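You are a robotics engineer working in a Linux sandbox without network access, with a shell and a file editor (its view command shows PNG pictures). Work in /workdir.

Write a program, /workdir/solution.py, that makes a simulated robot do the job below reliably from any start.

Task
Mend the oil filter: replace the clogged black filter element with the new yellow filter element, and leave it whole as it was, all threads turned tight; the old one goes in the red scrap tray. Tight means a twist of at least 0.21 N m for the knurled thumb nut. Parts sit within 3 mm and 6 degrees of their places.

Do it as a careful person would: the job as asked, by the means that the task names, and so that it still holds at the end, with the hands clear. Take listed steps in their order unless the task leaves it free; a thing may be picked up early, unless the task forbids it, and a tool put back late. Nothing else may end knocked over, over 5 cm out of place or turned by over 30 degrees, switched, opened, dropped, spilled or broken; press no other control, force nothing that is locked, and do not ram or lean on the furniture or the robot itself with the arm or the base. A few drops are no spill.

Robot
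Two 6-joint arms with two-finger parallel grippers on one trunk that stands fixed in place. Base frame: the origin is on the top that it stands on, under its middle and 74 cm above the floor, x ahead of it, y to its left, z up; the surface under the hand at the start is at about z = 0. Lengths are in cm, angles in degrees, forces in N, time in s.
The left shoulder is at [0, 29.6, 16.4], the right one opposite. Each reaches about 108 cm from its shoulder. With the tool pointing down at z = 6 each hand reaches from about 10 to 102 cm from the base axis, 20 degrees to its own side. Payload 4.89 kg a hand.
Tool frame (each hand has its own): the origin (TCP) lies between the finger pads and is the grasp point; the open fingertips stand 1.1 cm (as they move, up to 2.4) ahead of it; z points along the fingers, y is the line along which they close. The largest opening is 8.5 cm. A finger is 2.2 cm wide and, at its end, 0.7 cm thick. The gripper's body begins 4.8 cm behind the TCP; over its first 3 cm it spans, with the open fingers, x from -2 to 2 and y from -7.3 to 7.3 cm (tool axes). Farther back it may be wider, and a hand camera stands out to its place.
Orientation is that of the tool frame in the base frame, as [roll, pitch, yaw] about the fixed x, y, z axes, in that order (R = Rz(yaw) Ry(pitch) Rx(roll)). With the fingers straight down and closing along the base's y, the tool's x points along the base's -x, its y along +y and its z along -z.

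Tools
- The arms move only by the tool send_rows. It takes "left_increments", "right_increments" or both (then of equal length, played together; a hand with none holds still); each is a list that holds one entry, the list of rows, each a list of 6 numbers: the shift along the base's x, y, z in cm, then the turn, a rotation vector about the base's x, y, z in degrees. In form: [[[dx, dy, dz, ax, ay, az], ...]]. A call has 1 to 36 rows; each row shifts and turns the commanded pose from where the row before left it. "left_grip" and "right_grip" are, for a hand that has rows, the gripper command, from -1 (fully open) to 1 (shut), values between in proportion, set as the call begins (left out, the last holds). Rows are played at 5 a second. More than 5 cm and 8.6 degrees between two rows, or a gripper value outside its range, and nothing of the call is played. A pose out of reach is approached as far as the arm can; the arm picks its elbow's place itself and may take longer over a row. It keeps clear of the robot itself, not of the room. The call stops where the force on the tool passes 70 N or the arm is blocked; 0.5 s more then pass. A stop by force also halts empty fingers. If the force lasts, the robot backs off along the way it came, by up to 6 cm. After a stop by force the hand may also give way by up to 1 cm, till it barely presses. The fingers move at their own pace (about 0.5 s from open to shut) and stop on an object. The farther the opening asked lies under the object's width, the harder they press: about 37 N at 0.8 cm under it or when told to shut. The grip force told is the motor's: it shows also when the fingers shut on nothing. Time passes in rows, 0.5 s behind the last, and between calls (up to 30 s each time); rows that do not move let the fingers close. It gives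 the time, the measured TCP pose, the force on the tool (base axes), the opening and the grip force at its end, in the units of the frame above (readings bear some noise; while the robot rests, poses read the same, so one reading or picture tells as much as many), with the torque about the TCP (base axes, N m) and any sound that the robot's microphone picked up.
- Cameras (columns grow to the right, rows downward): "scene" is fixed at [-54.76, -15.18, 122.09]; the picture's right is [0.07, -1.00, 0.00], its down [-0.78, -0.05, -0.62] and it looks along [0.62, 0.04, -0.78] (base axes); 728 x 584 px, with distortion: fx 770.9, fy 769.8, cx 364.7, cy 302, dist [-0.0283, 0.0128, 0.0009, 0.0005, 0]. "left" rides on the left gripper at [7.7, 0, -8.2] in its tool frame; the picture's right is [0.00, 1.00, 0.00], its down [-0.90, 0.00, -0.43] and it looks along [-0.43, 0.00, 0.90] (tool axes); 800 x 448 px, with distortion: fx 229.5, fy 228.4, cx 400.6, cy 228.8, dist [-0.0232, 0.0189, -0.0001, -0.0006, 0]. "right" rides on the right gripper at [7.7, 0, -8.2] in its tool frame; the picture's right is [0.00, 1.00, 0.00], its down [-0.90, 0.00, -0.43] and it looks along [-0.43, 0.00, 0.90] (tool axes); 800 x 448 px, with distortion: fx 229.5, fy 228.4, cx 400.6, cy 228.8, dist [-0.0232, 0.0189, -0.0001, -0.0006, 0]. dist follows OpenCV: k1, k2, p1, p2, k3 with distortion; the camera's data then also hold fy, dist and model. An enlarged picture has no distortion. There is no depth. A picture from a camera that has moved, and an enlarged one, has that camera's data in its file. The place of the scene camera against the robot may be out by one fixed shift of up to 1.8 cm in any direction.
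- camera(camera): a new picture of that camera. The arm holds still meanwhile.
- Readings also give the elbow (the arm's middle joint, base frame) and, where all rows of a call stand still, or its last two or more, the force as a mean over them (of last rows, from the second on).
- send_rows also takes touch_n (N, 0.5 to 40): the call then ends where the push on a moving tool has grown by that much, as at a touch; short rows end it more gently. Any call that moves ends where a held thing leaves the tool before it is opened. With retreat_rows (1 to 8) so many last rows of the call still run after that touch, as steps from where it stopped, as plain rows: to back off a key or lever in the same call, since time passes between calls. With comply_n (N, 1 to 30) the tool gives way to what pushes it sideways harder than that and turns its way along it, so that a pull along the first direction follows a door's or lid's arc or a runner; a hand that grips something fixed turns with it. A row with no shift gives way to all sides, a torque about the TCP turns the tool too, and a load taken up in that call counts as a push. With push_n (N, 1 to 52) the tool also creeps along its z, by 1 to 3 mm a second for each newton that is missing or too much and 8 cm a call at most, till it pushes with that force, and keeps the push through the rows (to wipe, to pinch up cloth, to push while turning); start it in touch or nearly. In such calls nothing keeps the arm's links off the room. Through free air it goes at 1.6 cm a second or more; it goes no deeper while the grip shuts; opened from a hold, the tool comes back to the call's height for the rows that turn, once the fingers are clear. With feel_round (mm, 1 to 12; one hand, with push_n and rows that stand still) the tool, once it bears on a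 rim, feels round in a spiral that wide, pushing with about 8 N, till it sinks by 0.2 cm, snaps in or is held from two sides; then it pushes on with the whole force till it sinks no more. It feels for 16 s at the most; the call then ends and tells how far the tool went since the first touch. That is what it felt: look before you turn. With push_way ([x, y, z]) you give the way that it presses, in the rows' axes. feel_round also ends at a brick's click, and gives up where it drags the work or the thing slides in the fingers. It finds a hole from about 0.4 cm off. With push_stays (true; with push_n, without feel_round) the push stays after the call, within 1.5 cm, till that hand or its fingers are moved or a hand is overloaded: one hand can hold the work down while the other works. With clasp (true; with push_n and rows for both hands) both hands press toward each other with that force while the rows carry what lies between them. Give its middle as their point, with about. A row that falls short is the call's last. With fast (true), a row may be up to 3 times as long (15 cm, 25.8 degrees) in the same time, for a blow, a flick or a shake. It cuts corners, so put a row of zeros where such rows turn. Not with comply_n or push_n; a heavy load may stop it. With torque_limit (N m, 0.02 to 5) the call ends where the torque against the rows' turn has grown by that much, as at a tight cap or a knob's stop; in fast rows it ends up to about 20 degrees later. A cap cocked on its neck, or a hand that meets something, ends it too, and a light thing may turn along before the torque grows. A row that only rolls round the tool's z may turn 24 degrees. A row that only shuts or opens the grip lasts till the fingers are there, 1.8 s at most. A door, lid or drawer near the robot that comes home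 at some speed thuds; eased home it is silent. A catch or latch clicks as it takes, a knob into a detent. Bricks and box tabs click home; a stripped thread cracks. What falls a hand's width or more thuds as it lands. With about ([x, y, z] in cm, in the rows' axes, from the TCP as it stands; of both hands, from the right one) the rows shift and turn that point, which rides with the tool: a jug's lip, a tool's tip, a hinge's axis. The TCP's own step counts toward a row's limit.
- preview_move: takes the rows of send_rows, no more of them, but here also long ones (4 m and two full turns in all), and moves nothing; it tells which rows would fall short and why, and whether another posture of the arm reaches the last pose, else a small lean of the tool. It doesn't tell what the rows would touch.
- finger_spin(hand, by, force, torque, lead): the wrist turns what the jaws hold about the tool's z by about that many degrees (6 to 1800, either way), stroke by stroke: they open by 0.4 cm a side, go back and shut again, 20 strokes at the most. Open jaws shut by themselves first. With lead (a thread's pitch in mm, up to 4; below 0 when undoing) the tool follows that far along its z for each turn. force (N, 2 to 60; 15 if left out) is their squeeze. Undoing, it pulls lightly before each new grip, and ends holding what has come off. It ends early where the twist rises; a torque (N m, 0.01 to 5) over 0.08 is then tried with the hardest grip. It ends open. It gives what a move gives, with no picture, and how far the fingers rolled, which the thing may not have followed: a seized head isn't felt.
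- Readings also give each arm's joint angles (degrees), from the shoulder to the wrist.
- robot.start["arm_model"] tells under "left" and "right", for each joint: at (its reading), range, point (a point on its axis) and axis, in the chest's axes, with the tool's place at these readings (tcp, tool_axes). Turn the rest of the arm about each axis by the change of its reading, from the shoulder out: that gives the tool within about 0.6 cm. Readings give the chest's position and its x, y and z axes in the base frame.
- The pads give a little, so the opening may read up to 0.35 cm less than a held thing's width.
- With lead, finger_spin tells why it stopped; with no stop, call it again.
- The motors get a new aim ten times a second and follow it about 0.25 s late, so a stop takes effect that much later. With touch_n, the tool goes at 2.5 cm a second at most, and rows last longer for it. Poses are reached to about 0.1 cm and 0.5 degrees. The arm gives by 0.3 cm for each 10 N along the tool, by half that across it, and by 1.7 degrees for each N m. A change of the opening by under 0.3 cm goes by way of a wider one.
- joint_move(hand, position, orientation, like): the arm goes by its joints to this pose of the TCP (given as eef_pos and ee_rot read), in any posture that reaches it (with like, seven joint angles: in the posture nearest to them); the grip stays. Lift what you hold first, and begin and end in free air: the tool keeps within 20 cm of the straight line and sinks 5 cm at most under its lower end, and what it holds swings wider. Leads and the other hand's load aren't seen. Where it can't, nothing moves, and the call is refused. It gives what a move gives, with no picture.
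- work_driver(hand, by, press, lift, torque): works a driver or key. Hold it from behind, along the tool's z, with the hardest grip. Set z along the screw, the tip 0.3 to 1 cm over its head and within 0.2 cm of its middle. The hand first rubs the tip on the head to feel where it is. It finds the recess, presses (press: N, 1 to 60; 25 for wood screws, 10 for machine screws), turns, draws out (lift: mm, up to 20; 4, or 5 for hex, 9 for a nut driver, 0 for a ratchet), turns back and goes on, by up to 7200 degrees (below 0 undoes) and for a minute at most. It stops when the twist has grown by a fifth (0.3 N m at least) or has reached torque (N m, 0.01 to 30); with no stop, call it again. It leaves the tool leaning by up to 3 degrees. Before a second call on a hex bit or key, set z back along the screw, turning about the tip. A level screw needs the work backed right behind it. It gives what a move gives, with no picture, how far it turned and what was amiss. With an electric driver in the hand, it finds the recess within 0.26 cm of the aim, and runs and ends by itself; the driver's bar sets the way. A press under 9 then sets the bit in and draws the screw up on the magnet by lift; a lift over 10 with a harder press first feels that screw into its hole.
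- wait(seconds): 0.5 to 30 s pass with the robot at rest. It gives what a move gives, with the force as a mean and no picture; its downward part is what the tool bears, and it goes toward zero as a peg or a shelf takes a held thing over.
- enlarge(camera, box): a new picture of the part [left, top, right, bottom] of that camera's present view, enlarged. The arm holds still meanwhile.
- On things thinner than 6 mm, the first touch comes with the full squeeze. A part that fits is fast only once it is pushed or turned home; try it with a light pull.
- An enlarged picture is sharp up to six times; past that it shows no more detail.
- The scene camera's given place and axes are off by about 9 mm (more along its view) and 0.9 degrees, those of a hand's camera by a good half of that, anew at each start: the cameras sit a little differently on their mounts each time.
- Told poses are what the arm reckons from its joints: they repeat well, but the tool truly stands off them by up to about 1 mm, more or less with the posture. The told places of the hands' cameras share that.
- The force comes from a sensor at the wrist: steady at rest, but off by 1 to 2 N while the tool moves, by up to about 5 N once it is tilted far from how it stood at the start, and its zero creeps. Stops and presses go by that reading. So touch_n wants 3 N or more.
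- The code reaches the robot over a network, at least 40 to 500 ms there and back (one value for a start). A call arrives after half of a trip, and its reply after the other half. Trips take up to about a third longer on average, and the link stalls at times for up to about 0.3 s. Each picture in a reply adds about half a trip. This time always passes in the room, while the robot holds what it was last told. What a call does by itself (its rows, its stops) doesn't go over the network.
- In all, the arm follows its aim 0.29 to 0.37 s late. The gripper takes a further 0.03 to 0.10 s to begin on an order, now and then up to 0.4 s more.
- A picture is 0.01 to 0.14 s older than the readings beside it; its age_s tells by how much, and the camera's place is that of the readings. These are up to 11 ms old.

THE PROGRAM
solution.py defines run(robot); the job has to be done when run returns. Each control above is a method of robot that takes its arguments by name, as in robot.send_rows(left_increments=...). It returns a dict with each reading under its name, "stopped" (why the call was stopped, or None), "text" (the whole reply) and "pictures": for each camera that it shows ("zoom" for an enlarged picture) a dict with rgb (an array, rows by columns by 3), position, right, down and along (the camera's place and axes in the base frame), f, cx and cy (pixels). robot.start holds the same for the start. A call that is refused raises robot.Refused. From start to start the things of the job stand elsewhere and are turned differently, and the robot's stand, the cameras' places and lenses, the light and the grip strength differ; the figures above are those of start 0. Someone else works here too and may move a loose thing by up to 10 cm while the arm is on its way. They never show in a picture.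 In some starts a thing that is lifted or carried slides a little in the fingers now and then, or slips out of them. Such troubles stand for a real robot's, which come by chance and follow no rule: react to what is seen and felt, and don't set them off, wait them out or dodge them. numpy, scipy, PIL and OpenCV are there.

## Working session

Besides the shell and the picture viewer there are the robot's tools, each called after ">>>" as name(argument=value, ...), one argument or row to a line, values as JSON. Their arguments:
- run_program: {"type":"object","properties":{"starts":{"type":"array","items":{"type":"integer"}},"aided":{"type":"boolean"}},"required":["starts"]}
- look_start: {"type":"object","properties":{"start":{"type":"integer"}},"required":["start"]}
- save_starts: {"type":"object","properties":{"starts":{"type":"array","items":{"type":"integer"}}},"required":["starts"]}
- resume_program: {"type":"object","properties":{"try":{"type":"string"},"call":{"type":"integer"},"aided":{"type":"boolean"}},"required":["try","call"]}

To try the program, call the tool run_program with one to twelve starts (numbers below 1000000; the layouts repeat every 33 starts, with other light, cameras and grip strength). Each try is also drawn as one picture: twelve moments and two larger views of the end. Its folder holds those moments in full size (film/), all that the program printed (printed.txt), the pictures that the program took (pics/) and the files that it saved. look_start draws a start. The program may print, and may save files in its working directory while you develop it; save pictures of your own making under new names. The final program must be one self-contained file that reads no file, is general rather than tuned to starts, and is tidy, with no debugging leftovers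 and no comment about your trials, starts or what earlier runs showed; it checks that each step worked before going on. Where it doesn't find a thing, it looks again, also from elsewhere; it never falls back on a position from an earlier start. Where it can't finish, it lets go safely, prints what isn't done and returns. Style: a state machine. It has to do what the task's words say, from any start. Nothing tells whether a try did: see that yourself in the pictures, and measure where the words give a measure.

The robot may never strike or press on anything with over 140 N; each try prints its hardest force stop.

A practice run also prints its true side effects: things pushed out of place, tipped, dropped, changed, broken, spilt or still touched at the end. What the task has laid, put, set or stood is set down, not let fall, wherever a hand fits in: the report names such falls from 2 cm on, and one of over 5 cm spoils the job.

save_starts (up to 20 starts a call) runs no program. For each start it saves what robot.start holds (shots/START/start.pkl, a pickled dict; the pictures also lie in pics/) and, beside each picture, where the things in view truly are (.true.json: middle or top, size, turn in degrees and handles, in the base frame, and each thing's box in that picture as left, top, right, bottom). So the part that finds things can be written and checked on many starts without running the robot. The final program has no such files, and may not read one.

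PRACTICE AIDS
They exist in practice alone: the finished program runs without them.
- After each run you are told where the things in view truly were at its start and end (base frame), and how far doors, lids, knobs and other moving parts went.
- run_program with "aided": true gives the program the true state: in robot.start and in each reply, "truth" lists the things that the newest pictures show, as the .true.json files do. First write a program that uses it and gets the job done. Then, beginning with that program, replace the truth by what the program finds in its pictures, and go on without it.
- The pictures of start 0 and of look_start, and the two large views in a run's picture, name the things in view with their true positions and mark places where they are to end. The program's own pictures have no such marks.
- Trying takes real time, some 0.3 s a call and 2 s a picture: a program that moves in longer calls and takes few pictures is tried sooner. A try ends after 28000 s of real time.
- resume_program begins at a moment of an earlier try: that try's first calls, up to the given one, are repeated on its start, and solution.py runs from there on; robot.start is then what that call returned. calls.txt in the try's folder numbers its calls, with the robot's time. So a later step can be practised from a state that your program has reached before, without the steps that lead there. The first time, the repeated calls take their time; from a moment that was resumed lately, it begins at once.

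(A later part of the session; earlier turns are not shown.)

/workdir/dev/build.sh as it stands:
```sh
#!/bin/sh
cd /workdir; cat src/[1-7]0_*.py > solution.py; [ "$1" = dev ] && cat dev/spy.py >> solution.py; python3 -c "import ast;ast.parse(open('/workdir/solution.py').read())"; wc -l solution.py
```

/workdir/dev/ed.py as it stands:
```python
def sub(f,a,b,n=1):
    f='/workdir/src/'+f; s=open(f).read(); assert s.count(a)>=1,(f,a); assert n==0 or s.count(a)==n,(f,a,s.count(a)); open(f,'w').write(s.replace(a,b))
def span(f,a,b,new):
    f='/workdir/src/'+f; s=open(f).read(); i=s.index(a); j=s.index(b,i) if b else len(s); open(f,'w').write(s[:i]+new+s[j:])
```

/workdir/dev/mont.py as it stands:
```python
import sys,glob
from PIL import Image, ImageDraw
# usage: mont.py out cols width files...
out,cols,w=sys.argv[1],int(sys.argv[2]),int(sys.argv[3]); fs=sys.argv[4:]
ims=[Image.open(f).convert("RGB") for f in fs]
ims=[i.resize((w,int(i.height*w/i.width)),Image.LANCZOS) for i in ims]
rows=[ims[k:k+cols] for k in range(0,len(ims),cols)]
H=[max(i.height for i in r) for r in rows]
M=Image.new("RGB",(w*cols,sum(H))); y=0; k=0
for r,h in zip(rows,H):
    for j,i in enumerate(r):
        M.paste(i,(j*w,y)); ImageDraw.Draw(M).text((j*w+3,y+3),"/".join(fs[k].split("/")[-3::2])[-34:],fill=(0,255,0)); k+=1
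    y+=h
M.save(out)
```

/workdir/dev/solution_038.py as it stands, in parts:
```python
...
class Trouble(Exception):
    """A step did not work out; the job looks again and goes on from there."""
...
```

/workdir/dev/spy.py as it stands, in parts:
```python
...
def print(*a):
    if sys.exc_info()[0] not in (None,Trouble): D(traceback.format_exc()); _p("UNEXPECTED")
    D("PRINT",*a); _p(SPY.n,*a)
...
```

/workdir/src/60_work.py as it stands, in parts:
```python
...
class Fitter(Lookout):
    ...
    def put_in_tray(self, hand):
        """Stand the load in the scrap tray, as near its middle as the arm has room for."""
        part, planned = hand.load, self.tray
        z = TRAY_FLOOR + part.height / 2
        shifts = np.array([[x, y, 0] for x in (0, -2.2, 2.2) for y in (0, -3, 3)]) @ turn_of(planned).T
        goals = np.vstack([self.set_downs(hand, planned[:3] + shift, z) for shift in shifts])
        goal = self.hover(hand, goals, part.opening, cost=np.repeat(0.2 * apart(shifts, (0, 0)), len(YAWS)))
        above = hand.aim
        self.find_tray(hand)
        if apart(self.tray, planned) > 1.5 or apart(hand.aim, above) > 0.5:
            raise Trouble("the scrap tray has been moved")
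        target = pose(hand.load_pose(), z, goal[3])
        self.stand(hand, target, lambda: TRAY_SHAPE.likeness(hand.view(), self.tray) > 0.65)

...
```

>>> resume_program(
  try="038_start429",
  call=64,
  aided=true,
)

```text
start 429: the program ran to its end; ended at 91 s after 0 calls; force stops 0; side effects: of nut is still touched; picture: runs/045_start429/film.png
truly, at the start (base frame, cm): yellow filter element middle [28.5, -8.0, 2.9], turned 40.0 degrees; blue filter housing middle [18.4, -9.9, 8.1], turned -45.0 degrees; knurled thumb nut middle [18.4, -9.9, 12.8], turned -45.0 degrees; red scrap tray top [5.9, 17.8, 0.4], turned -41.0 degrees; leaflet middle [43.1, 1.5, 13.3], turned -45.0 degrees
truly, at the end (base frame, cm): yellow filter element middle [28.5, -8.0, 2.9], turned 40.0 degrees; blue filter housing middle [18.4, -9.9, 8.1], turned -45.0 degrees; knurled thumb nut middle [18.4, -9.9, 12.8], turned -45.0 degrees; red scrap tray top [5.9, 17.8, 0.4], turned -41.0 degrees; leaflet middle [43.1, 1.5, 13.3], turned -45.0 degrees; red scrap tray middle [5.9, 17.8, 1.4], turned -41.0 degrees
time_s: 90.6
right_eef_pos: [18.47, -9.91, 14.47]
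right_ee_rot: [179.9, -0.1, 166.1]
right_ft_force: [-1.3, 2.3, 0.7]
right_mean force: [-0.77, 2.8, 0.15]
right_ft_torque: [0.27, 0.0, -0.06]
right_grip_width: 3.19
right_gripper_force: 31.9
right_joint angles: [45.8, -17.9, 0.0, 135.5, 117.6, 89.9, 59.7]
right_elbow: [-3.59, -50.89, 56.79]
right joints allow a turn about the tool's z of: [110.0, -230.0]
```

>>> resume_program(
  try="038_start429",
  call=63,
  aided=true,
)

```text
start 429: the program ran to its end; ended at 89 s after 0 calls; force stops 0; side effects: none; picture: runs/046_start429/film.png
truly, at the start (base frame, cm): yellow filter element middle [28.5, -8.0, 2.9], turned 40.0 degrees; blue filter housing middle [18.4, -9.9, 8.1], turned -45.0 degrees; knurled thumb nut middle [18.4, -9.9, 12.8], turned -45.0 degrees; red scrap tray top [5.9, 17.8, 0.4], turned -41.0 degrees; leaflet middle [43.1, 1.5, 13.3], turned -45.0 degrees
truly, at the end (base frame, cm): yellow filter element middle [28.5, -8.0, 2.9], turned 40.0 degrees; blue filter housing middle [18.4, -9.9, 8.1], turned -45.0 degrees; knurled thumb nut middle [18.4, -9.9, 12.8], turned -45.0 degrees; red scrap tray top [5.9, 17.8, 0.4], turned -41.0 degrees; leaflet middle [43.1, 1.5, 13.3], turned -45.0 degrees; red scrap tray middle [5.9, 17.8, 1.4], turned -41.0 degrees
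time_s: 88.9
right_eef_pos: [18.44, -10.02, 14.42]
right_ee_rot: [-179.6, 0.0, 166.1]
right_ft_force: [-0.6, 0.3, -0.2]
right_ft_torque: [-0.04, -0.07, 0.01]
right_grip_width: 4.8
right_gripper_force: 0.1
right_joint angles: [45.9, -17.8, 0.0, 135.4, 117.3, 90.2, 59.8]
right_elbow: [-3.5, -50.8, 56.91]
right joints allow a turn about the tool's z of: [110.0, -230.0]
```

```bash
cd /workdir && cp dev/solution_038.py solution.py
```

```text
(no output)
```

```bash
cd /workdir && cat > solution.py <<'E'
def run(robot):
    print("\n".join(l for l in robot.start["text"].split("\n") if not l.startswith(("left_", "chest"))))
E
```

```text
(no output)
```

>>> resume_program(
  try="038_start429",
  call=69,
  aided=true,
)

```text
start 429: the program ran to its end; ended at 97 s after 0 calls; force stops 1, the hardest at 70 N; side effects: of nut is still touched; picture: runs/047_start429/film.png
truly, at the start (base frame, cm): yellow filter element middle [28.5, -8.0, 2.9], turned 40.0 degrees; blue filter housing middle [18.4, -9.9, 8.1], turned -45.0 degrees; knurled thumb nut middle [18.4, -9.9, 12.8], turned -45.0 degrees; red scrap tray top [5.9, 17.8, 0.4], turned -41.0 degrees; leaflet middle [43.1, 1.5, 13.3], turned -45.0 degrees
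truly, at the end (base frame, cm): yellow filter element middle [28.5, -8.0, 2.9], turned 40.0 degrees; blue filter housing middle [18.4, -9.9, 8.1], turned -45.0 degrees; knurled thumb nut middle [18.4, -9.9, 12.8], turned -45.0 degrees; red scrap tray top [5.9, 17.8, 0.4], turned -41.0 degrees; leaflet middle [43.1, 1.5, 13.3], turned -45.0 degrees; red scrap tray middle [5.9, 17.8, 1.4], turned -41.0 degrees
time_s: 97.2
right_eef_pos: [18.39, -9.93, 14.43]
right_ee_rot: [-179.8, -0.1, 75.7]
right_ft_force: [-0.8, 0.0, -0.7]
right_mean force: [-1.31, 0.02, -1.35]
right_ft_torque: [-0.02, -0.18, 0.02]
right_grip_width: 3.19
right_gripper_force: 31.9
right_joint angles: [45.8, -18.0, 0.0, 135.6, 117.7, 89.8, 150.0]
right_elbow: [-3.59, -50.89, 56.79]
right joints allow a turn about the tool's z of: [20.0, -320.0]
stops so far: 1, the hardest at 70 N
stopped in row 1 (right hand): the force on the tool passed its limit at 70 N (the readings are from after the stop); the commanded pose is now the measured one
```

```bash
cd /workdir && cp dev/solution_038.py solution.py
```

```text
(no output)
```

```bash
cd /workdir && python3 - <<'E'
import sys; sys.path.insert(0,'dev')
from ed import *
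sub('60_work.py','raise Trouble("the scrap tray has been moved")','raise Trouble("the scrap tray does not stand as it seemed from afar")')
E
dev/build.sh; diff solution.py dev/solution_038.py; cp solution.py dev/solution_048.py
md5sum solution.py
```

```text
1798 solution.py
1464c1464
<             raise Trouble("the scrap tray does not stand as it seemed from afar")
---
>             raise Trouble("the scrap tray has been moved")
eac74efc0d14ac8852a948da54c2d04c  solution.py
```

>>> run_program(
  starts=[432,433,434,435,436,437,438,439,440,441,442,443],
  aided=false,
)

```text
start 432: the program ran to its end; ended at 737 s after 384 calls; force stops 0; side effects: none; picture: runs/048_start432/film.png
truly, at the start (base frame, cm): yellow filter element middle [8.2, -26.9, 2.9], turned -169.0 degrees; blue filter housing middle [16.0, -10.0, 8.1], turned -90.0 degrees; knurled thumb nut middle [16.0, -10.0, 12.8], turned -90.0 degrees; red scrap tray top [13.9, 18.2, 0.4], turned -111.0 degrees; leaflet middle [42.2, -0.8, 13.3], turned -107.0 degrees
truly, at the end (base frame, cm): yellow filter element middle [16.0, -10.0, 7.1], turned -169.0 degrees; blue filter housing middle [16.0, -10.0, 8.1], turned -89.0 degrees; knurled thumb nut middle [16.0, -10.0, 12.8], turned 180.0 degrees; clogged black filter element middle [13.4, 18.3, 3.3], turned -135.0 degrees; red scrap tray top [13.9, 18.2, 0.4], turned -111.0 degrees
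The thumb nut is tightened with 0.33 N m.
Done: the new element is in, the nut is tight and the old element is in the tray.

start 433: the program ran to its end; ended at 829 s after 396 calls; force stops 0; side effects: none; picture: runs/048_start433/film.png
truly, at the start (base frame, cm): yellow filter element middle [3.3, -27.1, 2.9], turned 18.0 degrees; blue filter housing middle [6.0, -10.0, 8.1], turned -90.0 degrees; knurled thumb nut middle [6.0, -10.0, 12.8], turned -90.0 degrees; leaflet middle [34.1, -9.1, 13.3], turned -85.0 degrees
truly, at the end (base frame, cm): yellow filter element middle [6.0, -10.0, 7.1], turned -14.0 degrees; blue filter housing middle [5.9, -10.0, 8.1], turned -90.0 degrees; knurled thumb nut middle [6.0, -10.0, 12.8], turned 58.0 degrees; clogged black filter element middle [9.3, 19.0, 3.3], turned -105.0 degrees; red scrap tray top [9.2, 18.9, 0.4], turned -69.0 degrees
The thumb nut is tightened with 0.44 N m.
Done: the new element is in, the nut is tight and the old element is in the tray.

start 434: the program ran to its end; ended at 820 s after 437 calls; force stops 0; side effects: none; picture: runs/048_start434/film.png
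truly, at the start (base frame, cm): yellow filter element middle [13.0, -27.8, 2.9], turned 74.0 degrees; blue filter housing middle [11.0, -10.0, 8.1], turned -90.0 degrees; knurled thumb nut middle [11.0, -10.0, 12.8], turned -90.0 degrees; red scrap tray top [22.4, 8.4, 0.4], turned -112.0 degrees; leaflet middle [44.4, -9.0, 13.3], turned -89.0 degrees; red scrap tray middle [22.4, 8.4, 1.4], turned -112.0 degrees
truly, at the end (base frame, cm): yellow filter element middle [10.9, -10.0, 7.1], turned 67.0 degrees; blue filter housing middle [11.0, -10.0, 8.1], turned -87.0 degrees; knurled thumb nut middle [11.0, -10.0, 12.8], turned -26.0 degrees; clogged black filter element middle [22.1, 8.9, 3.3], turned -112.0 degrees; red scrap tray top [22.4, 8.4, 0.4], turned -112.0 degrees
Trouble: the thumb nut has slipped out.
Trouble: the right arm stopped: stopped in row 6 (right hand): the held thing left the tool; the commanded pose is now the measured one.
The thumb nut is tightened with 0.34 N m.
Done: the new element is in, the nut is tight and the old element is in the tray.

start 435: the program ran to its end; ended at 601 s after 347 calls; force stops 0; side effects: none; picture: runs/048_start435/film.png
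truly, at the start (base frame, cm): yellow filter element middle [41.6, -9.0, 2.9], turned -91.0 degrees; blue filter housing middle [26.0, -10.0, 8.1], turned -90.0 degrees; knurled thumb nut middle [26.0, -10.0, 12.8], turned -90.0 degrees; red scrap tray top [32.6, 15.4, 0.4], turned -59.0 degrees; leaflet middle [57.0, -12.7, 13.3], turned -88.0 degrees; red scrap tray middle [32.6, 15.4, 1.4], turned -59.0 degrees
truly, at the end (base frame, cm): yellow filter element middle [26.0, -10.0, 7.1], turned -76.0 degrees; blue filter housing middle [26.0, -10.0, 8.1], turned -72.0 degrees; knurled thumb nut middle [26.0, -10.0, 12.8], turned 157.0 degrees; clogged black filter element middle [33.5, 14.7, 3.3], turned -75.0 degrees; red scrap tray top [32.6, 15.4, 0.4], turned -59.0 degrees
The thumb nut is tightened with 0.47 N m.
Done: the new element is in, the nut is tight and the old element is in the tray.

start 436: the program ran to its end; ended at 645 s after 402 calls; force stops 0; side effects: none; picture: runs/048_start436/film.png
truly, at the start (base frame, cm): yellow filter element middle [28.1, -15.5, 2.9], turned 151.0 degrees; blue filter housing middle [16.0, -10.0, 8.1], turned -90.0 degrees; knurled thumb nut middle [16.0, -10.0, 12.8], turned -90.0 degrees; leaflet middle [45.4, -20.6, 13.3], turned -83.0 degrees
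truly, at the end (base frame, cm): blue filter housing middle [16.0, -10.0, 8.1], turned -92.0 degrees; knurled thumb nut middle [16.0, -10.0, 12.8], turned -42.0 degrees; clogged black filter element middle [7.7, 18.2, 3.3], turned 105.0 degrees; red scrap tray top [7.9, 18.4, 0.4], turned -56.0 degrees
Trouble: the housing is not where it was.
The thumb nut is tightened with 0.34 N m.
Done: the new element is in, the nut is tight and the old element is in the tray.

start 437: the program ran to its end; ended at 628 s after 372 calls; force stops 0; side effects: none; picture: runs/048_start437/film.png
truly, at the start (base frame, cm): yellow filter element middle [25.9, -18.3, 2.9], turned 22.0 degrees; blue filter housing middle [31.0, -5.0, 8.1], turned -90.0 degrees; knurled thumb nut middle [31.0, -5.0, 12.8], turned -90.0 degrees; red scrap tray top [28.8, 14.6, 0.4], turned -89.0 degrees; leaflet middle [57.1, -18.3, 13.3], turned -90.0 degrees; red scrap tray middle [28.8, 14.6, 1.4], turned -89.0 degrees
truly, at the end (base frame, cm): yellow filter element middle [31.0, -5.0, 7.1], turned 23.0 degrees; blue filter housing middle [31.0, -5.0, 8.1], turned -14.0 degrees; knurled thumb nut middle [31.0, -5.0, 12.8], turned 80.0 degrees; clogged black filter element middle [29.1, 14.6, 3.3], turned -135.0 degrees; red scrap tray top [28.8, 14.6, 0.4], turned -89.0 degrees
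Trouble: the housing did not come up: stopped in row 10 (right hand): the held thing left the tool; the commanded pose is now the measured one.
The thumb nut is tightened with 0.37 N m.
Done: the new element is in, the nut is tight and the old element is in the tray.

start 438: the program ran to its end; ended at 753 s after 368 calls; force stops 0; side effects: none; picture: runs/048_start438/film.png
truly, at the start (base frame, cm): yellow filter element middle [26.4, -14.2, 2.9], turned -95.0 degrees; blue filter housing middle [16.0, -10.0, 8.1], turned -90.0 degrees; knurled thumb nut middle [16.0, -10.0, 12.8], turned -90.0 degrees; red scrap tray top [20.3, 11.9, 0.4], turned -72.0 degrees; leaflet middle [45.4, -14.0, 13.3], turned -103.0 degrees
truly, at the end (base frame, cm): yellow filter element middle [16.0, -10.0, 7.1], turned -93.0 degrees; blue filter housing middle [16.0, -10.0, 8.1], turned -90.0 degrees; knurled thumb nut middle [16.0, -10.0, 12.8], turned -17.0 degrees; clogged black filter element middle [20.1, 11.8, 3.3], turned -90.0 degrees; red scrap tray top [20.3, 11.9, 0.4], turned -72.0 degrees
The thumb nut is tightened with 0.33 N m.
Done: the new element is in, the nut is tight and the old element is in the tray.

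start 439: the program ran to its end; ended at 688 s after 391 calls; force stops 0; side effects: none; picture: runs/048_start439/film.png
truly, at the start (base frame, cm): yellow filter element middle [20.8, -22.8, 2.9], turned 86.0 degrees; blue filter housing middle [31.0, -5.0, 8.1], turned -90.0 degrees; knurled thumb nut middle [31.0, -5.0, 12.8], turned -90.0 degrees; red scrap tray top [40.7, 20.2, 0.4], turned -57.0 degrees; leaflet middle [58.6, -16.0, 13.3], turned -104.0 degrees; red scrap tray middle [40.7, 20.2, 1.4], turned -57.0 degrees
truly, at the end (base frame, cm): yellow filter element middle [31.0, -5.1, 7.1], turned 86.0 degrees; blue filter housing middle [31.0, -5.0, 8.1], turned -90.0 degrees; knurled thumb nut middle [31.0, -5.0, 12.8], turned 47.0 degrees; clogged black filter element middle [40.1, 20.8, 3.3], turned -75.0 degrees; red scrap tray top [40.7, 20.2, 0.4], turned -57.0 degrees
Trouble: the new element is not where it was.
The thumb nut is tightened with 0.46 N m.
Done: the new element is in, the nut is tight and the old element is in the tray.

start 440: the program ran to its end; ended at 777 s after 405 calls; force stops 0; side effects: none; picture: runs/048_start440/film.png
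truly, at the start (base frame, cm): yellow filter element middle [10.4, -20.3, 2.9], turned 106.0 degrees; blue filter housing middle [21.0, -5.0, 8.1], turned -90.0 degrees; knurled thumb nut middle [21.0, -5.0, 12.8], turned -90.0 degrees; red scrap tray top [15.4, 19.4, 0.4], turned -130.0 degrees; leaflet middle [45.8, -9.7, 13.3], turned -109.0 degrees
truly, at the end (base frame, cm): yellow filter element middle [21.0, -5.0, 7.1], turned 104.0 degrees; blue filter housing middle [21.1, -5.0, 8.1], turned -90.0 degrees; knurled thumb nut middle [21.0, -5.0, 12.8], turned 146.0 degrees; clogged black filter element middle [15.8, 19.1, 3.3], turned 30.0 degrees; red scrap tray top [15.4, 19.4, 0.4], turned -130.0 degrees
Trouble: the old element did not come up: stopped in row 11 (right hand): the held thing left the tool; the commanded pose is now the measured one.
The thumb nut is tightened with 0.43 N m.
Done: the new element is in, the nut is tight and the old element is in the tray.

start 441: the program ran to its end; ended at 899 s after 442 calls; force stops 0; side effects: none; picture: runs/048_start441/film.png
truly, at the start (base frame, cm): yellow filter element middle [2.4, -29.0, 2.9], turned -13.0 degrees; blue filter housing middle [6.0, -10.0, 8.1], turned -90.0 degrees; knurled thumb nut middle [6.0, -10.0, 12.8], turned -90.0 degrees; red scrap tray top [13.0, 15.8, 0.4], turned -127.0 degrees; leaflet middle [36.0, -20.5, 13.3], turned -72.0 degrees
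truly, at the end (base frame, cm): blue filter housing middle [6.0, -10.0, 8.1], turned -59.0 degrees; knurled thumb nut middle [6.0, -10.0, 12.8], turned 70.0 degrees; clogged black filter element middle [11.9, 15.4, 3.3], turned -90.0 degrees; red scrap tray top [13.0, 15.8, 0.4], turned -127.0 degrees
Trouble: the housing is not where it was.
The thumb nut is tightened with 0.34 N m.
Done: the new element is in, the nut is tight and the old element is in the tray.

start 442: the program ran to its end; ended at 647 s after 359 calls; force stops 0; side effects: none; picture: runs/048_start442/film.png
truly, at the start (base frame, cm): yellow filter element middle [37.8, -8.0, 2.9], turned -17.0 degrees; blue filter housing middle [26.0, -10.0, 8.1], turned -90.0 degrees; knurled thumb nut middle [26.0, -10.0, 12.8], turned -90.0 degrees; red scrap tray top [37.2, 12.3, 0.4], turned -107.0 degrees; leaflet middle [59.6, -20.2, 13.3], turned -87.0 degrees; red scrap tray middle [37.2, 12.3, 1.4], turned -107.0 degrees
truly, at the end (base frame, cm): yellow filter element middle [26.0, -10.0, 7.1], turned -15.0 degrees; blue filter housing middle [25.9, -10.0, 8.1], turned -74.0 degrees; knurled thumb nut middle [26.0, -10.0, 12.8], turned 137.0 degrees; clogged black filter element middle [37.3, 13.2, 3.3], turned -60.0 degrees; red scrap tray top [37.2, 12.3, 0.4], turned -107.0 degrees
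The thumb nut is tightened with 0.37 N m.
Done: the new element is in, the nut is tight and the old element is in the tray.

start 443: the program ran to its end; ended at 827 s after 426 calls; force stops 0; side effects: none; picture: runs/048_start443/film.png
truly, at the start (base frame, cm): yellow filter element middle [14.1, -19.1, 2.9], turned -166.0 degrees; blue filter housing middle [11.0, -5.0, 8.1], turned -90.0 degrees; knurled thumb nut middle [11.0, -5.0, 12.8], turned -90.0 degrees; red scrap tray top [5.5, 23.6, 0.4], turned -80.0 degrees; leaflet middle [38.0, -4.7, 13.3], turned -88.0 degrees
truly, at the end (base frame, cm): yellow filter element middle [11.0, -4.9, 7.1], turned -120.0 degrees; blue filter housing middle [11.1, -5.0, 8.1], turned -138.0 degrees; knurled thumb nut middle [11.0, -5.0, 12.8], turned -103.0 degrees; clogged black filter element middle [6.3, 23.5, 3.3], turned -150.0 degrees; red scrap tray top [5.5, 23.6, 0.4], turned -80.0 degrees
Trouble: the new element is not where it was.
Trouble: the right arm stopped: stopped in row 5 (right hand): the held thing left the tool; the commanded pose is now the measured one.
The thumb nut is tightened with 0.34 N m.
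Done: the new element is in, the nut is tight and the old element is in the tray.
```

```bash
cd /workdir; cat > dev/endpics.py <<'E'
import sys,glob,cv2,numpy as np,subprocess,os
# per try: the last close view that shows a yellow ring round the bare stud, and the last view of the nut
out=[]
for d in sorted(glob.glob(f'/workdir/runs/{sys.argv[1]}_start*')):
    z=sorted(glob.glob(d+'/pics/*_zoom.png'))
    def frac(f):
        im=cv2.imread(f).astype(float); h,w=im.shape[:2]; c=im[h//3:2*h//3,w//3:2*w//3]; b,g,r=c.transpose(2,0,1); t=c.max(2)+6
        return (((b-r)/t>0.3)).mean(),((g-b)/t>0.2).mean()
    F=[frac(f) for f in z]
    i=max(k for k,(b,y) in enumerate(F) if b>0.4 and y<0.05)
    while F[i][1]<0.3: i-=1
    out+=[z[i],z[-2]]
subprocess.run(['python3','/workdir/dev/mont.py','/tmp/m.png','6','250']+out)
E
rm -f /tmp/m.png; python3 dev/endpics.py 048
```

```text
(no output)
```

View /tmp/m.png

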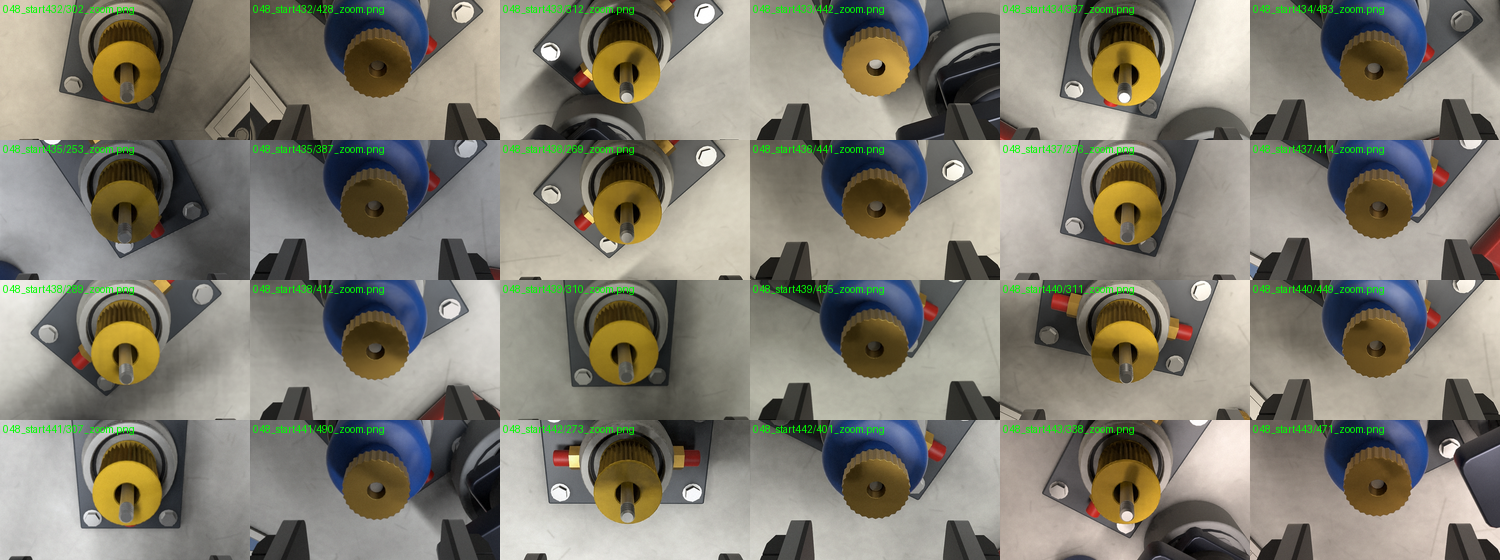

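>>> run_program(
  starts=[444,445,446,447,448,449,450,451,452,453,454,455],
  aided=false,
)

```text
start 444: the program ran to its end; ended at 707 s after 406 calls; force stops 0; side effects: none; picture: runs/049_start444/film.png
truly, at the start (base frame, cm): yellow filter element middle [20.7, -28.2, 2.9], turned 146.0 degrees; blue filter housing middle [16.0, -5.0, 8.1], turned -90.0 degrees; knurled thumb nut middle [16.0, -5.0, 12.8], turned -90.0 degrees; red scrap tray top [15.1, 15.2, 0.4], turned -60.0 degrees; leaflet middle [40.6, 8.2, 13.3], turned -103.0 degrees
truly, at the end (base frame, cm): yellow filter element middle [16.0, -5.0, 7.1], turned 147.0 degrees; blue filter housing middle [16.0, -5.0, 8.1], turned -93.0 degrees; knurled thumb nut middle [16.0, -5.0, 12.8], turned -8.0 degrees; clogged black filter element middle [14.7, 14.9, 3.3], turned -150.0 degrees; red scrap tray top [15.1, 15.2, 0.4], turned -60.0 degrees
Trouble: the housing is not where it was.
The thumb nut is tightened with 0.35 N m.
Done: the new element is in, the nut is tight and the old element is in the tray.

start 445: the program ran to its end; ended at 758 s after 389 calls; force stops 0; side effects: none; picture: runs/049_start445/film.png
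truly, at the start (base frame, cm): yellow filter element middle [11.4, -28.5, 2.9], turned 55.0 degrees; blue filter housing middle [16.0, -10.0, 8.1], turned -90.0 degrees; knurled thumb nut middle [16.0, -10.0, 12.8], turned -90.0 degrees; red scrap tray top [21.9, 14.8, 0.4], turned -122.0 degrees; leaflet middle [45.8, 3.2, 13.3], turned -98.0 degrees; red scrap tray middle [21.9, 14.8, 1.4], turned -122.0 degrees
truly, at the end (base frame, cm): yellow filter element middle [16.0, -9.9, 7.1], turned 56.0 degrees; blue filter housing middle [16.0, -10.1, 8.1], turned -88.0 degrees; knurled thumb nut middle [16.0, -10.0, 12.8], turned 8.0 degrees; clogged black filter element middle [21.5, 14.0, 3.3], turned -135.0 degrees; red scrap tray top [22.2, 15.1, 0.4], turned -123.0 degrees
Trouble: the right arm stopped: stopped in row 8 (right hand): the held thing left the tool; the commanded pose is now the measured one.
Trouble: the housing is not where it was.
The thumb nut is tightened with 0.40 N m.
Done: the new element is in, the nut is tight and the old element is in the tray.

start 446: the program ran to its end; ended at 711 s after 408 calls; force stops 0; side effects: none; picture: runs/049_start446/film.png
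truly, at the start (base frame, cm): yellow filter element middle [-0.3, -30.4, 2.9], turned -120.0 degrees; blue filter housing middle [6.0, -10.0, 8.1], turned -90.0 degrees; knurled thumb nut middle [6.0, -10.0, 12.8], turned -90.0 degrees; red scrap tray top [12.9, 16.2, 0.4], turned -103.0 degrees; leaflet middle [37.1, -14.9, 13.3], turned -91.0 degrees
truly, at the end (base frame, cm): yellow filter element middle [6.0, -10.0, 7.1], turned -136.0 degrees; blue filter housing middle [6.0, -10.1, 8.1], turned -91.0 degrees; knurled thumb nut middle [6.0, -10.0, 12.8], turned 108.0 degrees; clogged black filter element middle [12.5, 15.8, 3.3], turned -75.0 degrees; red scrap tray top [12.9, 16.2, 0.4], turned -103.0 degrees
Trouble: the new element is not where it was.
The thumb nut is tightened with 0.37 N m.
Done: the new element is in, the nut is tight and the old element is in the tray.

start 447: the program ran to its end; ended at 672 s after 377 calls; force stops 0; side effects: none; picture: runs/049_start447/film.png
truly, at the start (base frame, cm): yellow filter element middle [25.7, -31.4, 2.9], turned -155.0 degrees; blue filter housing middle [31.0, -5.0, 8.1], turned -90.0 degrees; knurled thumb nut middle [31.0, -5.0, 12.8], turned -90.0 degrees; red scrap tray top [35.6, 18.7, 0.4], turned -63.0 degrees; leaflet middle [61.5, -6.8, 13.3], turned -76.0 degrees; red scrap tray middle [35.6, 18.7, 1.4], turned -63.0 degrees
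truly, at the end (base frame, cm): yellow filter element middle [31.0, -5.1, 7.1], turned -155.0 degrees; blue filter housing middle [31.1, -5.0, 8.1], turned -90.0 degrees; knurled thumb nut middle [31.0, -5.0, 12.8], turned 48.0 degrees; clogged black filter element middle [35.5, 19.0, 3.3], turned -75.0 degrees; red scrap tray top [35.6, 18.7, 0.4], turned -63.0 degrees
The thumb nut is tightened with 0.35 N m.
Done: the new element is in, the nut is tight and the old element is in the tray.

start 448: the program ran to its end; ended at 774 s after 376 calls; force stops 0; side effects: none; picture: runs/049_start448/film.png
truly, at the start (base frame, cm): yellow filter element middle [21.0, -32.4, 2.9], turned -147.0 degrees; blue filter housing middle [31.0, -5.0, 8.1], turned -90.0 degrees; knurled thumb nut middle [31.0, -5.0, 12.8], turned -90.0 degrees; red scrap tray top [27.7, 13.5, 0.4], turned -81.0 degrees; leaflet middle [62.9, 6.1, 13.3], turned -81.0 degrees; red scrap tray middle [27.7, 13.5, 1.4], turned -81.0 degrees
truly, at the end (base frame, cm): yellow filter element middle [30.9, -5.0, 7.1], turned -148.0 degrees; blue filter housing middle [30.9, -5.0, 8.1], turned -93.0 degrees; knurled thumb nut middle [31.0, -5.0, 12.8], turned -97.0 degrees; clogged black filter element middle [27.6, 13.9, 3.3], turned -90.0 degrees; red scrap tray top [27.7, 13.5, 0.4], turned -81.0 degrees
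The thumb nut is tightened with 0.39 N m.
Done: the new element is in, the nut is tight and the old element is in the tray.

start 449: the program ran to its end; ended at 694 s after 386 calls; force stops 0; side effects: none; picture: runs/049_start449/film.png
truly, at the start (base frame, cm): yellow filter element middle [2.6, -21.9, 2.9], turned 121.0 degrees; blue filter housing middle [16.0, -10.0, 8.1], turned -90.0 degrees; knurled thumb nut middle [16.0, -10.0, 12.8], turned -90.0 degrees; red scrap tray top [8.0, 20.9, 0.4], turned -87.0 degrees; leaflet middle [47.4, -10.3, 13.3], turned -94.0 degrees
truly, at the end (base frame, cm): yellow filter element middle [16.0, -9.9, 7.1], turned 121.0 degrees; blue filter housing middle [16.0, -9.9, 8.1], turned -91.0 degrees; knurled thumb nut middle [16.0, -10.0, 12.8], turned -42.0 degrees; clogged black filter element middle [8.0, 20.7, 3.3], turned 75.0 degrees; red scrap tray top [8.0, 20.9, 0.4], turned -87.0 degrees
The thumb nut is tightened with 0.33 N m.
Done: the new element is in, the nut is tight and the old element is in the tray.

start 450: the program ran to its end; ended at 682 s after 342 calls; force stops 0; side effects: none; picture: runs/049_start450/film.png
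truly, at the start (base frame, cm): yellow filter element middle [17.4, -15.9, 2.9], turned -150.0 degrees; blue filter housing middle [11.0, -5.0, 8.1], turned -90.0 degrees; knurled thumb nut middle [11.0, -5.0, 12.8], turned -90.0 degrees; red scrap tray top [13.1, 18.0, 0.4], turned -103.0 degrees; leaflet middle [42.2, -6.0, 13.3], turned -87.0 degrees
truly, at the end (base frame, cm): yellow filter element middle [11.0, -5.0, 7.1], turned -135.0 degrees; blue filter housing middle [11.0, -5.0, 8.1], turned -93.0 degrees; knurled thumb nut middle [11.0, -5.0, 12.8], turned 36.0 degrees; clogged black filter element middle [13.2, 18.0, 3.3], turned -105.0 degrees; red scrap tray top [13.1, 18.0, 0.4], turned -103.0 degrees
The thumb nut is tightened with 0.36 N m.
Done: the new element is in, the nut is tight and the old element is in the tray.

start 451: the program ran to its end; ended at 704 s after 384 calls; force stops 0; side effects: none; picture: runs/049_start451/film.png
truly, at the start (base frame, cm): yellow filter element middle [34.0, -5.9, 2.9], turned 148.0 degrees; blue filter housing middle [26.0, -10.0, 8.1], turned -90.0 degrees; knurled thumb nut middle [26.0, -10.0, 12.8], turned -90.0 degrees; red scrap tray top [22.7, 8.3, 0.4], turned -65.0 degrees; leaflet middle [54.8, 0.4, 13.3], turned -92.0 degrees; red scrap tray middle [22.7, 8.3, 1.4], turned -65.0 degrees
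truly, at the end (base frame, cm): yellow filter element middle [26.0, -9.9, 7.1], turned 150.0 degrees; blue filter housing middle [26.0, -10.1, 8.1], turned -88.0 degrees; knurled thumb nut middle [26.0, -10.0, 12.8], turned 53.0 degrees; clogged black filter element middle [21.7, 8.7, 3.3], turned -71.0 degrees; red scrap tray top [22.7, 8.3, 0.4], turned -65.0 degrees
The thumb nut is tightened with 0.39 N m.
Done: the new element is in, the nut is tight and the old element is in the tray.

start 452: the program ran to its end; ended at 670 s after 387 calls; force stops 0; side effects: none; picture: runs/049_start452/film.png
truly, at the start (base frame, cm): yellow filter element middle [7.7, -20.5, 2.9], turned -140.0 degrees; blue filter housing middle [18.4, -9.9, 8.1], turned -45.0 degrees; knurled thumb nut middle [18.4, -9.9, 12.8], turned -45.0 degrees; red scrap tray top [5.4, 16.5, 0.4], turned -58.0 degrees; leaflet middle [47.4, 3.5, 13.3], turned -34.0 degrees
truly, at the end (base frame, cm): yellow filter element middle [18.3, -9.9, 7.1], turned -100.0 degrees; blue filter housing middle [18.3, -9.9, 8.1], turned -47.0 degrees; knurled thumb nut middle [18.4, -9.9, 12.8], turned -68.0 degrees; clogged black filter element middle [5.5, 16.6, 3.3], turned 150.0 degrees; red scrap tray top [5.4, 16.5, 0.4], turned -58.0 degrees
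Trouble: the new element is not where it was.
The thumb nut is tightened with 0.38 N m.
Done: the new element is in, the nut is tight and the old element is in the tray.

start 453: the program ran to its end; ended at 735 s after 389 calls; force stops 0; side effects: none; picture: runs/049_start453/film.png
truly, at the start (base frame, cm): yellow filter element middle [4.0, -24.8, 2.9], turned 151.0 degrees; blue filter housing middle [16.0, -10.0, 8.1], turned -90.0 degrees; knurled thumb nut middle [16.0, -10.0, 12.8], turned -90.0 degrees; red scrap tray top [10.4, 19.0, 0.4], turned -56.0 degrees; leaflet middle [39.5, -9.3, 13.3], turned -78.0 degrees
truly, at the end (base frame, cm): yellow filter element middle [16.0, -10.1, 7.1], turned 151.0 degrees; blue filter housing middle [16.0, -10.0, 8.1], turned -120.0 degrees; knurled thumb nut middle [16.0, -10.0, 12.8], turned 25.0 degrees; clogged black filter element middle [9.7, 19.4, 3.3], turned 105.0 degrees; red scrap tray top [10.4, 19.0, 0.4], turned -56.0 degrees
The thumb nut is tightened with 0.33 N m.
Done: the new element is in, the nut is tight and the old element is in the tray.

start 454: the program ran to its end; ended at 648 s after 364 calls; force stops 0; side effects: none; picture: runs/049_start454/film.png
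truly, at the start (base frame, cm): yellow filter element middle [28.7, -32.2, 2.9], turned -27.0 degrees; blue filter housing middle [31.0, -5.0, 8.1], turned -90.0 degrees; knurled thumb nut middle [31.0, -5.0, 12.8], turned -90.0 degrees; red scrap tray top [39.7, 18.5, 0.4], turned -109.0 degrees; leaflet middle [65.2, -7.0, 13.3], turned -92.0 degrees; red scrap tray middle [39.7, 18.5, 1.4], turned -109.0 degrees
truly, at the end (base frame, cm): yellow filter element middle [31.0, -5.0, 7.1], turned -18.0 degrees; blue filter housing middle [30.9, -5.0, 8.1], turned -91.0 degrees; knurled thumb nut middle [31.0, -5.0, 12.8], turned 31.0 degrees; clogged black filter element middle [39.4, 18.1, 3.3], turned -60.0 degrees; red scrap tray top [39.7, 18.5, 0.4], turned -109.0 degrees
Trouble: the new element is not where it was.
The thumb nut is tightened with 0.36 N m.
Done: the new element is in, the nut is tight and the old element is in the tray.

start 455: the program ran to its end; ended at 790 s after 429 calls; force stops 0; side effects: none; picture: runs/049_start455/film.png
truly, at the start (base frame, cm): yellow filter element middle [24.1, -33.9, 2.9], turned 72.0 degrees; blue filter housing middle [16.0, -10.0, 8.1], turned -90.0 degrees; knurled thumb nut middle [16.0, -10.0, 12.8], turned -90.0 degrees; red scrap tray top [11.5, 18.4, 0.4], turned -121.0 degrees; leaflet middle [38.5, -3.2, 13.3], turned -79.0 degrees
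truly, at the end (base frame, cm): yellow filter element middle [16.0, -10.0, 7.1], turned 67.0 degrees; blue filter housing middle [16.0, -10.0, 8.1], turned -91.0 degrees; knurled thumb nut middle [16.0, -10.0, 12.8], turned -21.0 degrees; clogged black filter element middle [11.0, 18.9, 3.3], turned -90.0 degrees; red scrap tray top [11.5, 18.4, 0.4], turned -121.0 degrees
Trouble: the new element is not where it was.
The thumb nut is tightened with 0.39 N m.
Done: the new element is in, the nut is tight and the old element is in the tray.
```

>>> run_program(
  starts=[456,457,458,459,460,461,462,463,464],
  aided=false,
)

```text
start 456: the program ran to its end; ended at 708 s after 373 calls; force stops 0; side effects: none; picture: runs/050_start456/film.png
truly, at the start (base frame, cm): yellow filter element middle [17.5, -22.4, 2.9], turned 167.0 degrees; blue filter housing middle [16.0, -10.0, 8.1], turned -90.0 degrees; knurled thumb nut middle [16.0, -10.0, 12.8], turned -90.0 degrees; red scrap tray top [22.2, 16.1, 0.4], turned -99.0 degrees; leaflet middle [44.0, -0.9, 13.3], turned -88.0 degrees
truly, at the end (base frame, cm): yellow filter element middle [16.0, -10.0, 7.1], turned 167.0 degrees; blue filter housing middle [16.1, -10.0, 8.1], turned -91.0 degrees; knurled thumb nut middle [16.0, -10.0, 12.8], turned 60.0 degrees; clogged black filter element middle [22.9, 15.8, 3.3], turned -45.0 degrees; red scrap tray top [22.2, 16.1, 0.4], turned -99.0 degrees
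The thumb nut is tightened with 0.35 N m.
Done: the new element is in, the nut is tight and the old element is in the tray.

start 457: the program ran to its end; ended at 635 s after 373 calls; force stops 0; side effects: none; picture: runs/050_start457/film.png
truly, at the start (base frame, cm): yellow filter element middle [16.4, -23.4, 2.9], turned 20.0 degrees; blue filter housing middle [16.0, -10.0, 8.1], turned -90.0 degrees; knurled thumb nut middle [16.0, -10.0, 12.8], turned -90.0 degrees; red scrap tray top [7.0, 21.2, 0.4], turned -52.0 degrees; leaflet middle [41.2, 1.0, 13.3], turned -92.0 degrees
truly, at the end (base frame, cm): yellow filter element middle [16.0, -10.0, 7.1], turned 20.0 degrees; blue filter housing middle [16.1, -10.0, 8.1], turned -89.0 degrees; knurled thumb nut middle [16.0, -10.0, 12.8], turned 89.0 degrees; clogged black filter element middle [6.9, 21.0, 3.3], turned 15.0 degrees; red scrap tray top [7.0, 21.2, 0.4], turned -52.0 degrees
The thumb nut is tightened with 0.36 N m.
Done: the new element is in, the nut is tight and the old element is in the tray.

start 458: the program ran to its end; ended at 687 s after 366 calls; force stops 0; side effects: none; picture: runs/050_start458/film.png
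truly, at the start (base frame, cm): yellow filter element middle [23.0, -15.0, 2.9], turned 115.0 degrees; blue filter housing middle [31.0, -5.0, 8.1], turned -90.0 degrees; knurled thumb nut middle [31.0, -5.0, 12.8], turned -90.0 degrees; red scrap tray top [31.9, 12.3, 0.4], turned -85.0 degrees; leaflet middle [63.9, -5.7, 13.3], turned -82.0 degrees; red scrap tray middle [31.9, 12.3, 1.4], turned -85.0 degrees
truly, at the end (base frame, cm): yellow filter element middle [30.9, -5.0, 7.1], turned 121.0 degrees; blue filter housing middle [31.0, -5.0, 8.1], turned -94.0 degrees; knurled thumb nut middle [31.0, -5.0, 12.8], turned -72.0 degrees; clogged black filter element middle [32.2, 11.9, 3.3], turned -45.0 degrees; red scrap tray top [31.9, 12.3, 0.4], turned -85.0 degrees
Trouble: the new element is not where it was.
The thumb nut is tightened with 0.34 N m.
Done: the new element is in, the nut is tight and the old element is in the tray.

start 459: the program ran to its end; ended at 1133 s after 581 calls; force stops 0; side effects: none; picture: runs/050_start459/film.png
truly, at the start (base frame, cm): yellow filter element middle [33.4, -18.8, 2.9], turned -66.0 degrees; blue filter housing middle [31.0, -5.0, 8.1], turned -90.0 degrees; knurled thumb nut middle [31.0, -5.0, 12.8], turned -90.0 degrees; red scrap tray top [20.8, 14.2, 0.4], turned -115.0 degrees; leaflet middle [57.3, -4.1, 13.3], turned -87.0 degrees
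truly, at the end (base frame, cm): blue filter housing middle [30.9, -5.0, 8.1], turned -94.0 degrees; knurled thumb nut middle [31.0, -5.0, 12.8], turned -43.0 degrees; clogged black filter element middle [20.1, 15.1, 3.3], turned 45.0 degrees; red scrap tray top [20.8, 14.2, 0.4], turned -115.0 degrees
Trouble: the housing is not where it was.
Trouble: the right arm stopped: stopped in row 6 (right hand): the held thing left the tool; the commanded pose is now the measured one.
Trouble: the right arm stopped: stopped in row 6 (right hand): the held thing left the tool; the commanded pose is now the measured one.
Trouble: the left arm stopped: stopped in row 6 (left hand): the held thing left the tool; the commanded pose is now the measured one.
Trouble: the right arm stopped: stopped in row 1 (right hand): the held thing left the tool; the commanded pose is now the measured one.
Trouble: the thumb nut has left the stud.
The thumb nut is tightened with 0.34 N m.
Done: the new element is in, the nut is tight and the old element is in the tray.

start 460: the program ran to its end; ended at 775 s after 360 calls; force stops 0; side effects: none; picture: runs/050_start460/film.png
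truly, at the start (base frame, cm): yellow filter element middle [32.3, -23.8, 2.9], turned 3.0 degrees; blue filter housing middle [31.0, -5.0, 8.1], turned -90.0 degrees; knurled thumb nut middle [31.0, -5.0, 12.8], turned -90.0 degrees; red scrap tray top [30.3, 14.2, 0.4], turned -118.0 degrees; leaflet middle [56.4, -12.2, 13.3], turned -91.0 degrees; red scrap tray middle [30.3, 14.2, 1.4], turned -118.0 degrees
truly, at the end (base frame, cm): yellow filter element middle [31.0, -5.1, 7.1], turned 3.0 degrees; blue filter housing middle [31.0, -5.0, 8.1], turned -91.0 degrees; knurled thumb nut middle [31.0, -5.0, 12.8], turned 94.0 degrees; clogged black filter element middle [30.4, 14.1, 3.3], turned -75.0 degrees; red scrap tray top [30.3, 14.2, 0.4], turned -118.0 degrees
The thumb nut is tightened with 0.35 N m.
Done: the new element is in, the nut is tight and the old element is in the tray.

start 461: the program ran to its end; ended at 700 s after 373 calls; force stops 0; side effects: none; picture: runs/050_start461/film.png
truly, at the start (base frame, cm): yellow filter element middle [36.7, -11.0, 2.9], turned -50.0 degrees; blue filter housing middle [26.0, -10.0, 8.1], turned -90.0 degrees; knurled thumb nut middle [26.0, -10.0, 12.8], turned -90.0 degrees; red scrap tray top [18.4, 10.1, 0.4], turned -120.0 degrees; leaflet middle [53.0, 2.1, 13.3], turned -93.0 degrees
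truly, at the end (base frame, cm): yellow filter element middle [26.0, -10.0, 7.1], turned -46.0 degrees; blue filter housing middle [26.0, -10.0, 8.1], turned -54.0 degrees; knurled thumb nut middle [26.0, -10.0, 12.8], turned 4.0 degrees; clogged black filter element middle [17.2, 10.8, 3.3], turned -90.0 degrees; red scrap tray top [18.4, 10.1, 0.4], turned -120.0 degrees
The thumb nut is tightened with 0.33 N m.
Done: the new element is in, the nut is tight and the old element is in the tray.

start 462: the program ran to its end; ended at 733 s after 399 calls; force stops 0; side effects: none; picture: runs/050_start462/film.png
truly, at the start (base frame, cm): yellow filter element middle [28.5, -8.0, 2.9], turned 40.0 degrees; blue filter housing middle [18.4, -9.9, 8.1], turned -45.0 degrees; knurled thumb nut middle [18.4, -9.9, 12.8], turned -45.0 degrees; red scrap tray top [5.9, 17.8, 0.4], turned -41.0 degrees; leaflet middle [43.1, 1.5, 13.3], turned -45.0 degrees
truly, at the end (base frame, cm): yellow filter element middle [18.4, -9.9, 7.1], turned 9.0 degrees; blue filter housing middle [18.4, -10.0, 8.1], turned -138.0 degrees; knurled thumb nut middle [18.4, -9.9, 12.8], turned -76.0 degrees; clogged black filter element middle [4.9, 17.4, 3.3], turned -45.0 degrees; red scrap tray top [5.9, 17.8, 0.4], turned -41.0 degrees
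Trouble: the thumb nut is not where it was.
The thumb nut is tightened with 0.33 N m.
Done: the new element is in, the nut is tight and the old element is in the tray.

start 463: the program ran to its end; ended at 654 s after 346 calls; force stops 0; side effects: none; picture: runs/050_start463/film.png
truly, at the start (base frame, cm): yellow filter element middle [25.8, -25.1, 2.9], turned -117.0 degrees; blue filter housing middle [26.0, -10.0, 8.1], turned -90.0 degrees; knurled thumb nut middle [26.0, -10.0, 12.8], turned -90.0 degrees; red scrap tray top [21.9, 14.4, 0.4], turned -92.0 degrees; leaflet middle [56.1, -12.8, 13.3], turned -84.0 degrees
truly, at the end (base frame, cm): yellow filter element middle [26.1, -10.0, 7.1], turned -118.0 degrees; blue filter housing middle [26.0, -10.1, 8.1], turned -92.0 degrees; knurled thumb nut middle [26.0, -10.0, 12.8], turned -5.0 degrees; clogged black filter element middle [21.4, 14.0, 3.3], turned -45.0 degrees; red scrap tray top [21.9, 14.4, 0.4], turned -92.0 degrees
The thumb nut is tightened with 0.33 N m.
Done: the new element is in, the nut is tight and the old element is in the tray.

start 464: the program ran to its end; ended at 891 s after 512 calls; force stops 0; side effects: none; picture: runs/050_start464/film.png
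truly, at the start (base frame, cm): yellow filter element middle [6.6, -21.1, 2.9], turned 73.0 degrees; blue filter housing middle [11.0, 0.0, 8.1], turned -90.0 degrees; knurled thumb nut middle [11.0, 0.0, 12.8], turned -90.0 degrees; leaflet middle [35.4, -13.0, 13.3], turned -87.0 degrees
truly, at the end (base frame, cm): blue filter housing middle [11.0, 0.0, 8.1], turned -3.0 degrees; knurled thumb nut middle [11.0, 0.0, 12.8], turned -8.0 degrees; clogged black filter element middle [9.3, 17.6, 3.3], turned -180.0 degrees; red scrap tray top [9.1, 17.5, 0.4], turned -70.0 degrees
Trouble: the scrap tray does not stand as it seemed from afar.
Trouble: the housing is not where it was.
Trouble: the right arm stopped: stopped in row 6 (right hand): the held thing left the tool; the commanded pose is now the measured one.
The thumb nut is tightened with 0.37 N m.
Done: the new element is in, the nut is tight and the old element is in the tray.
```

```bash
cd /workdir; rm -f /tmp/m.png /tmp/m49.png; python3 dev/endpics.py 049; mv /tmp/m.png /tmp/m49.png; python3 dev/endpics.py 050
```

```text
(no output)
```

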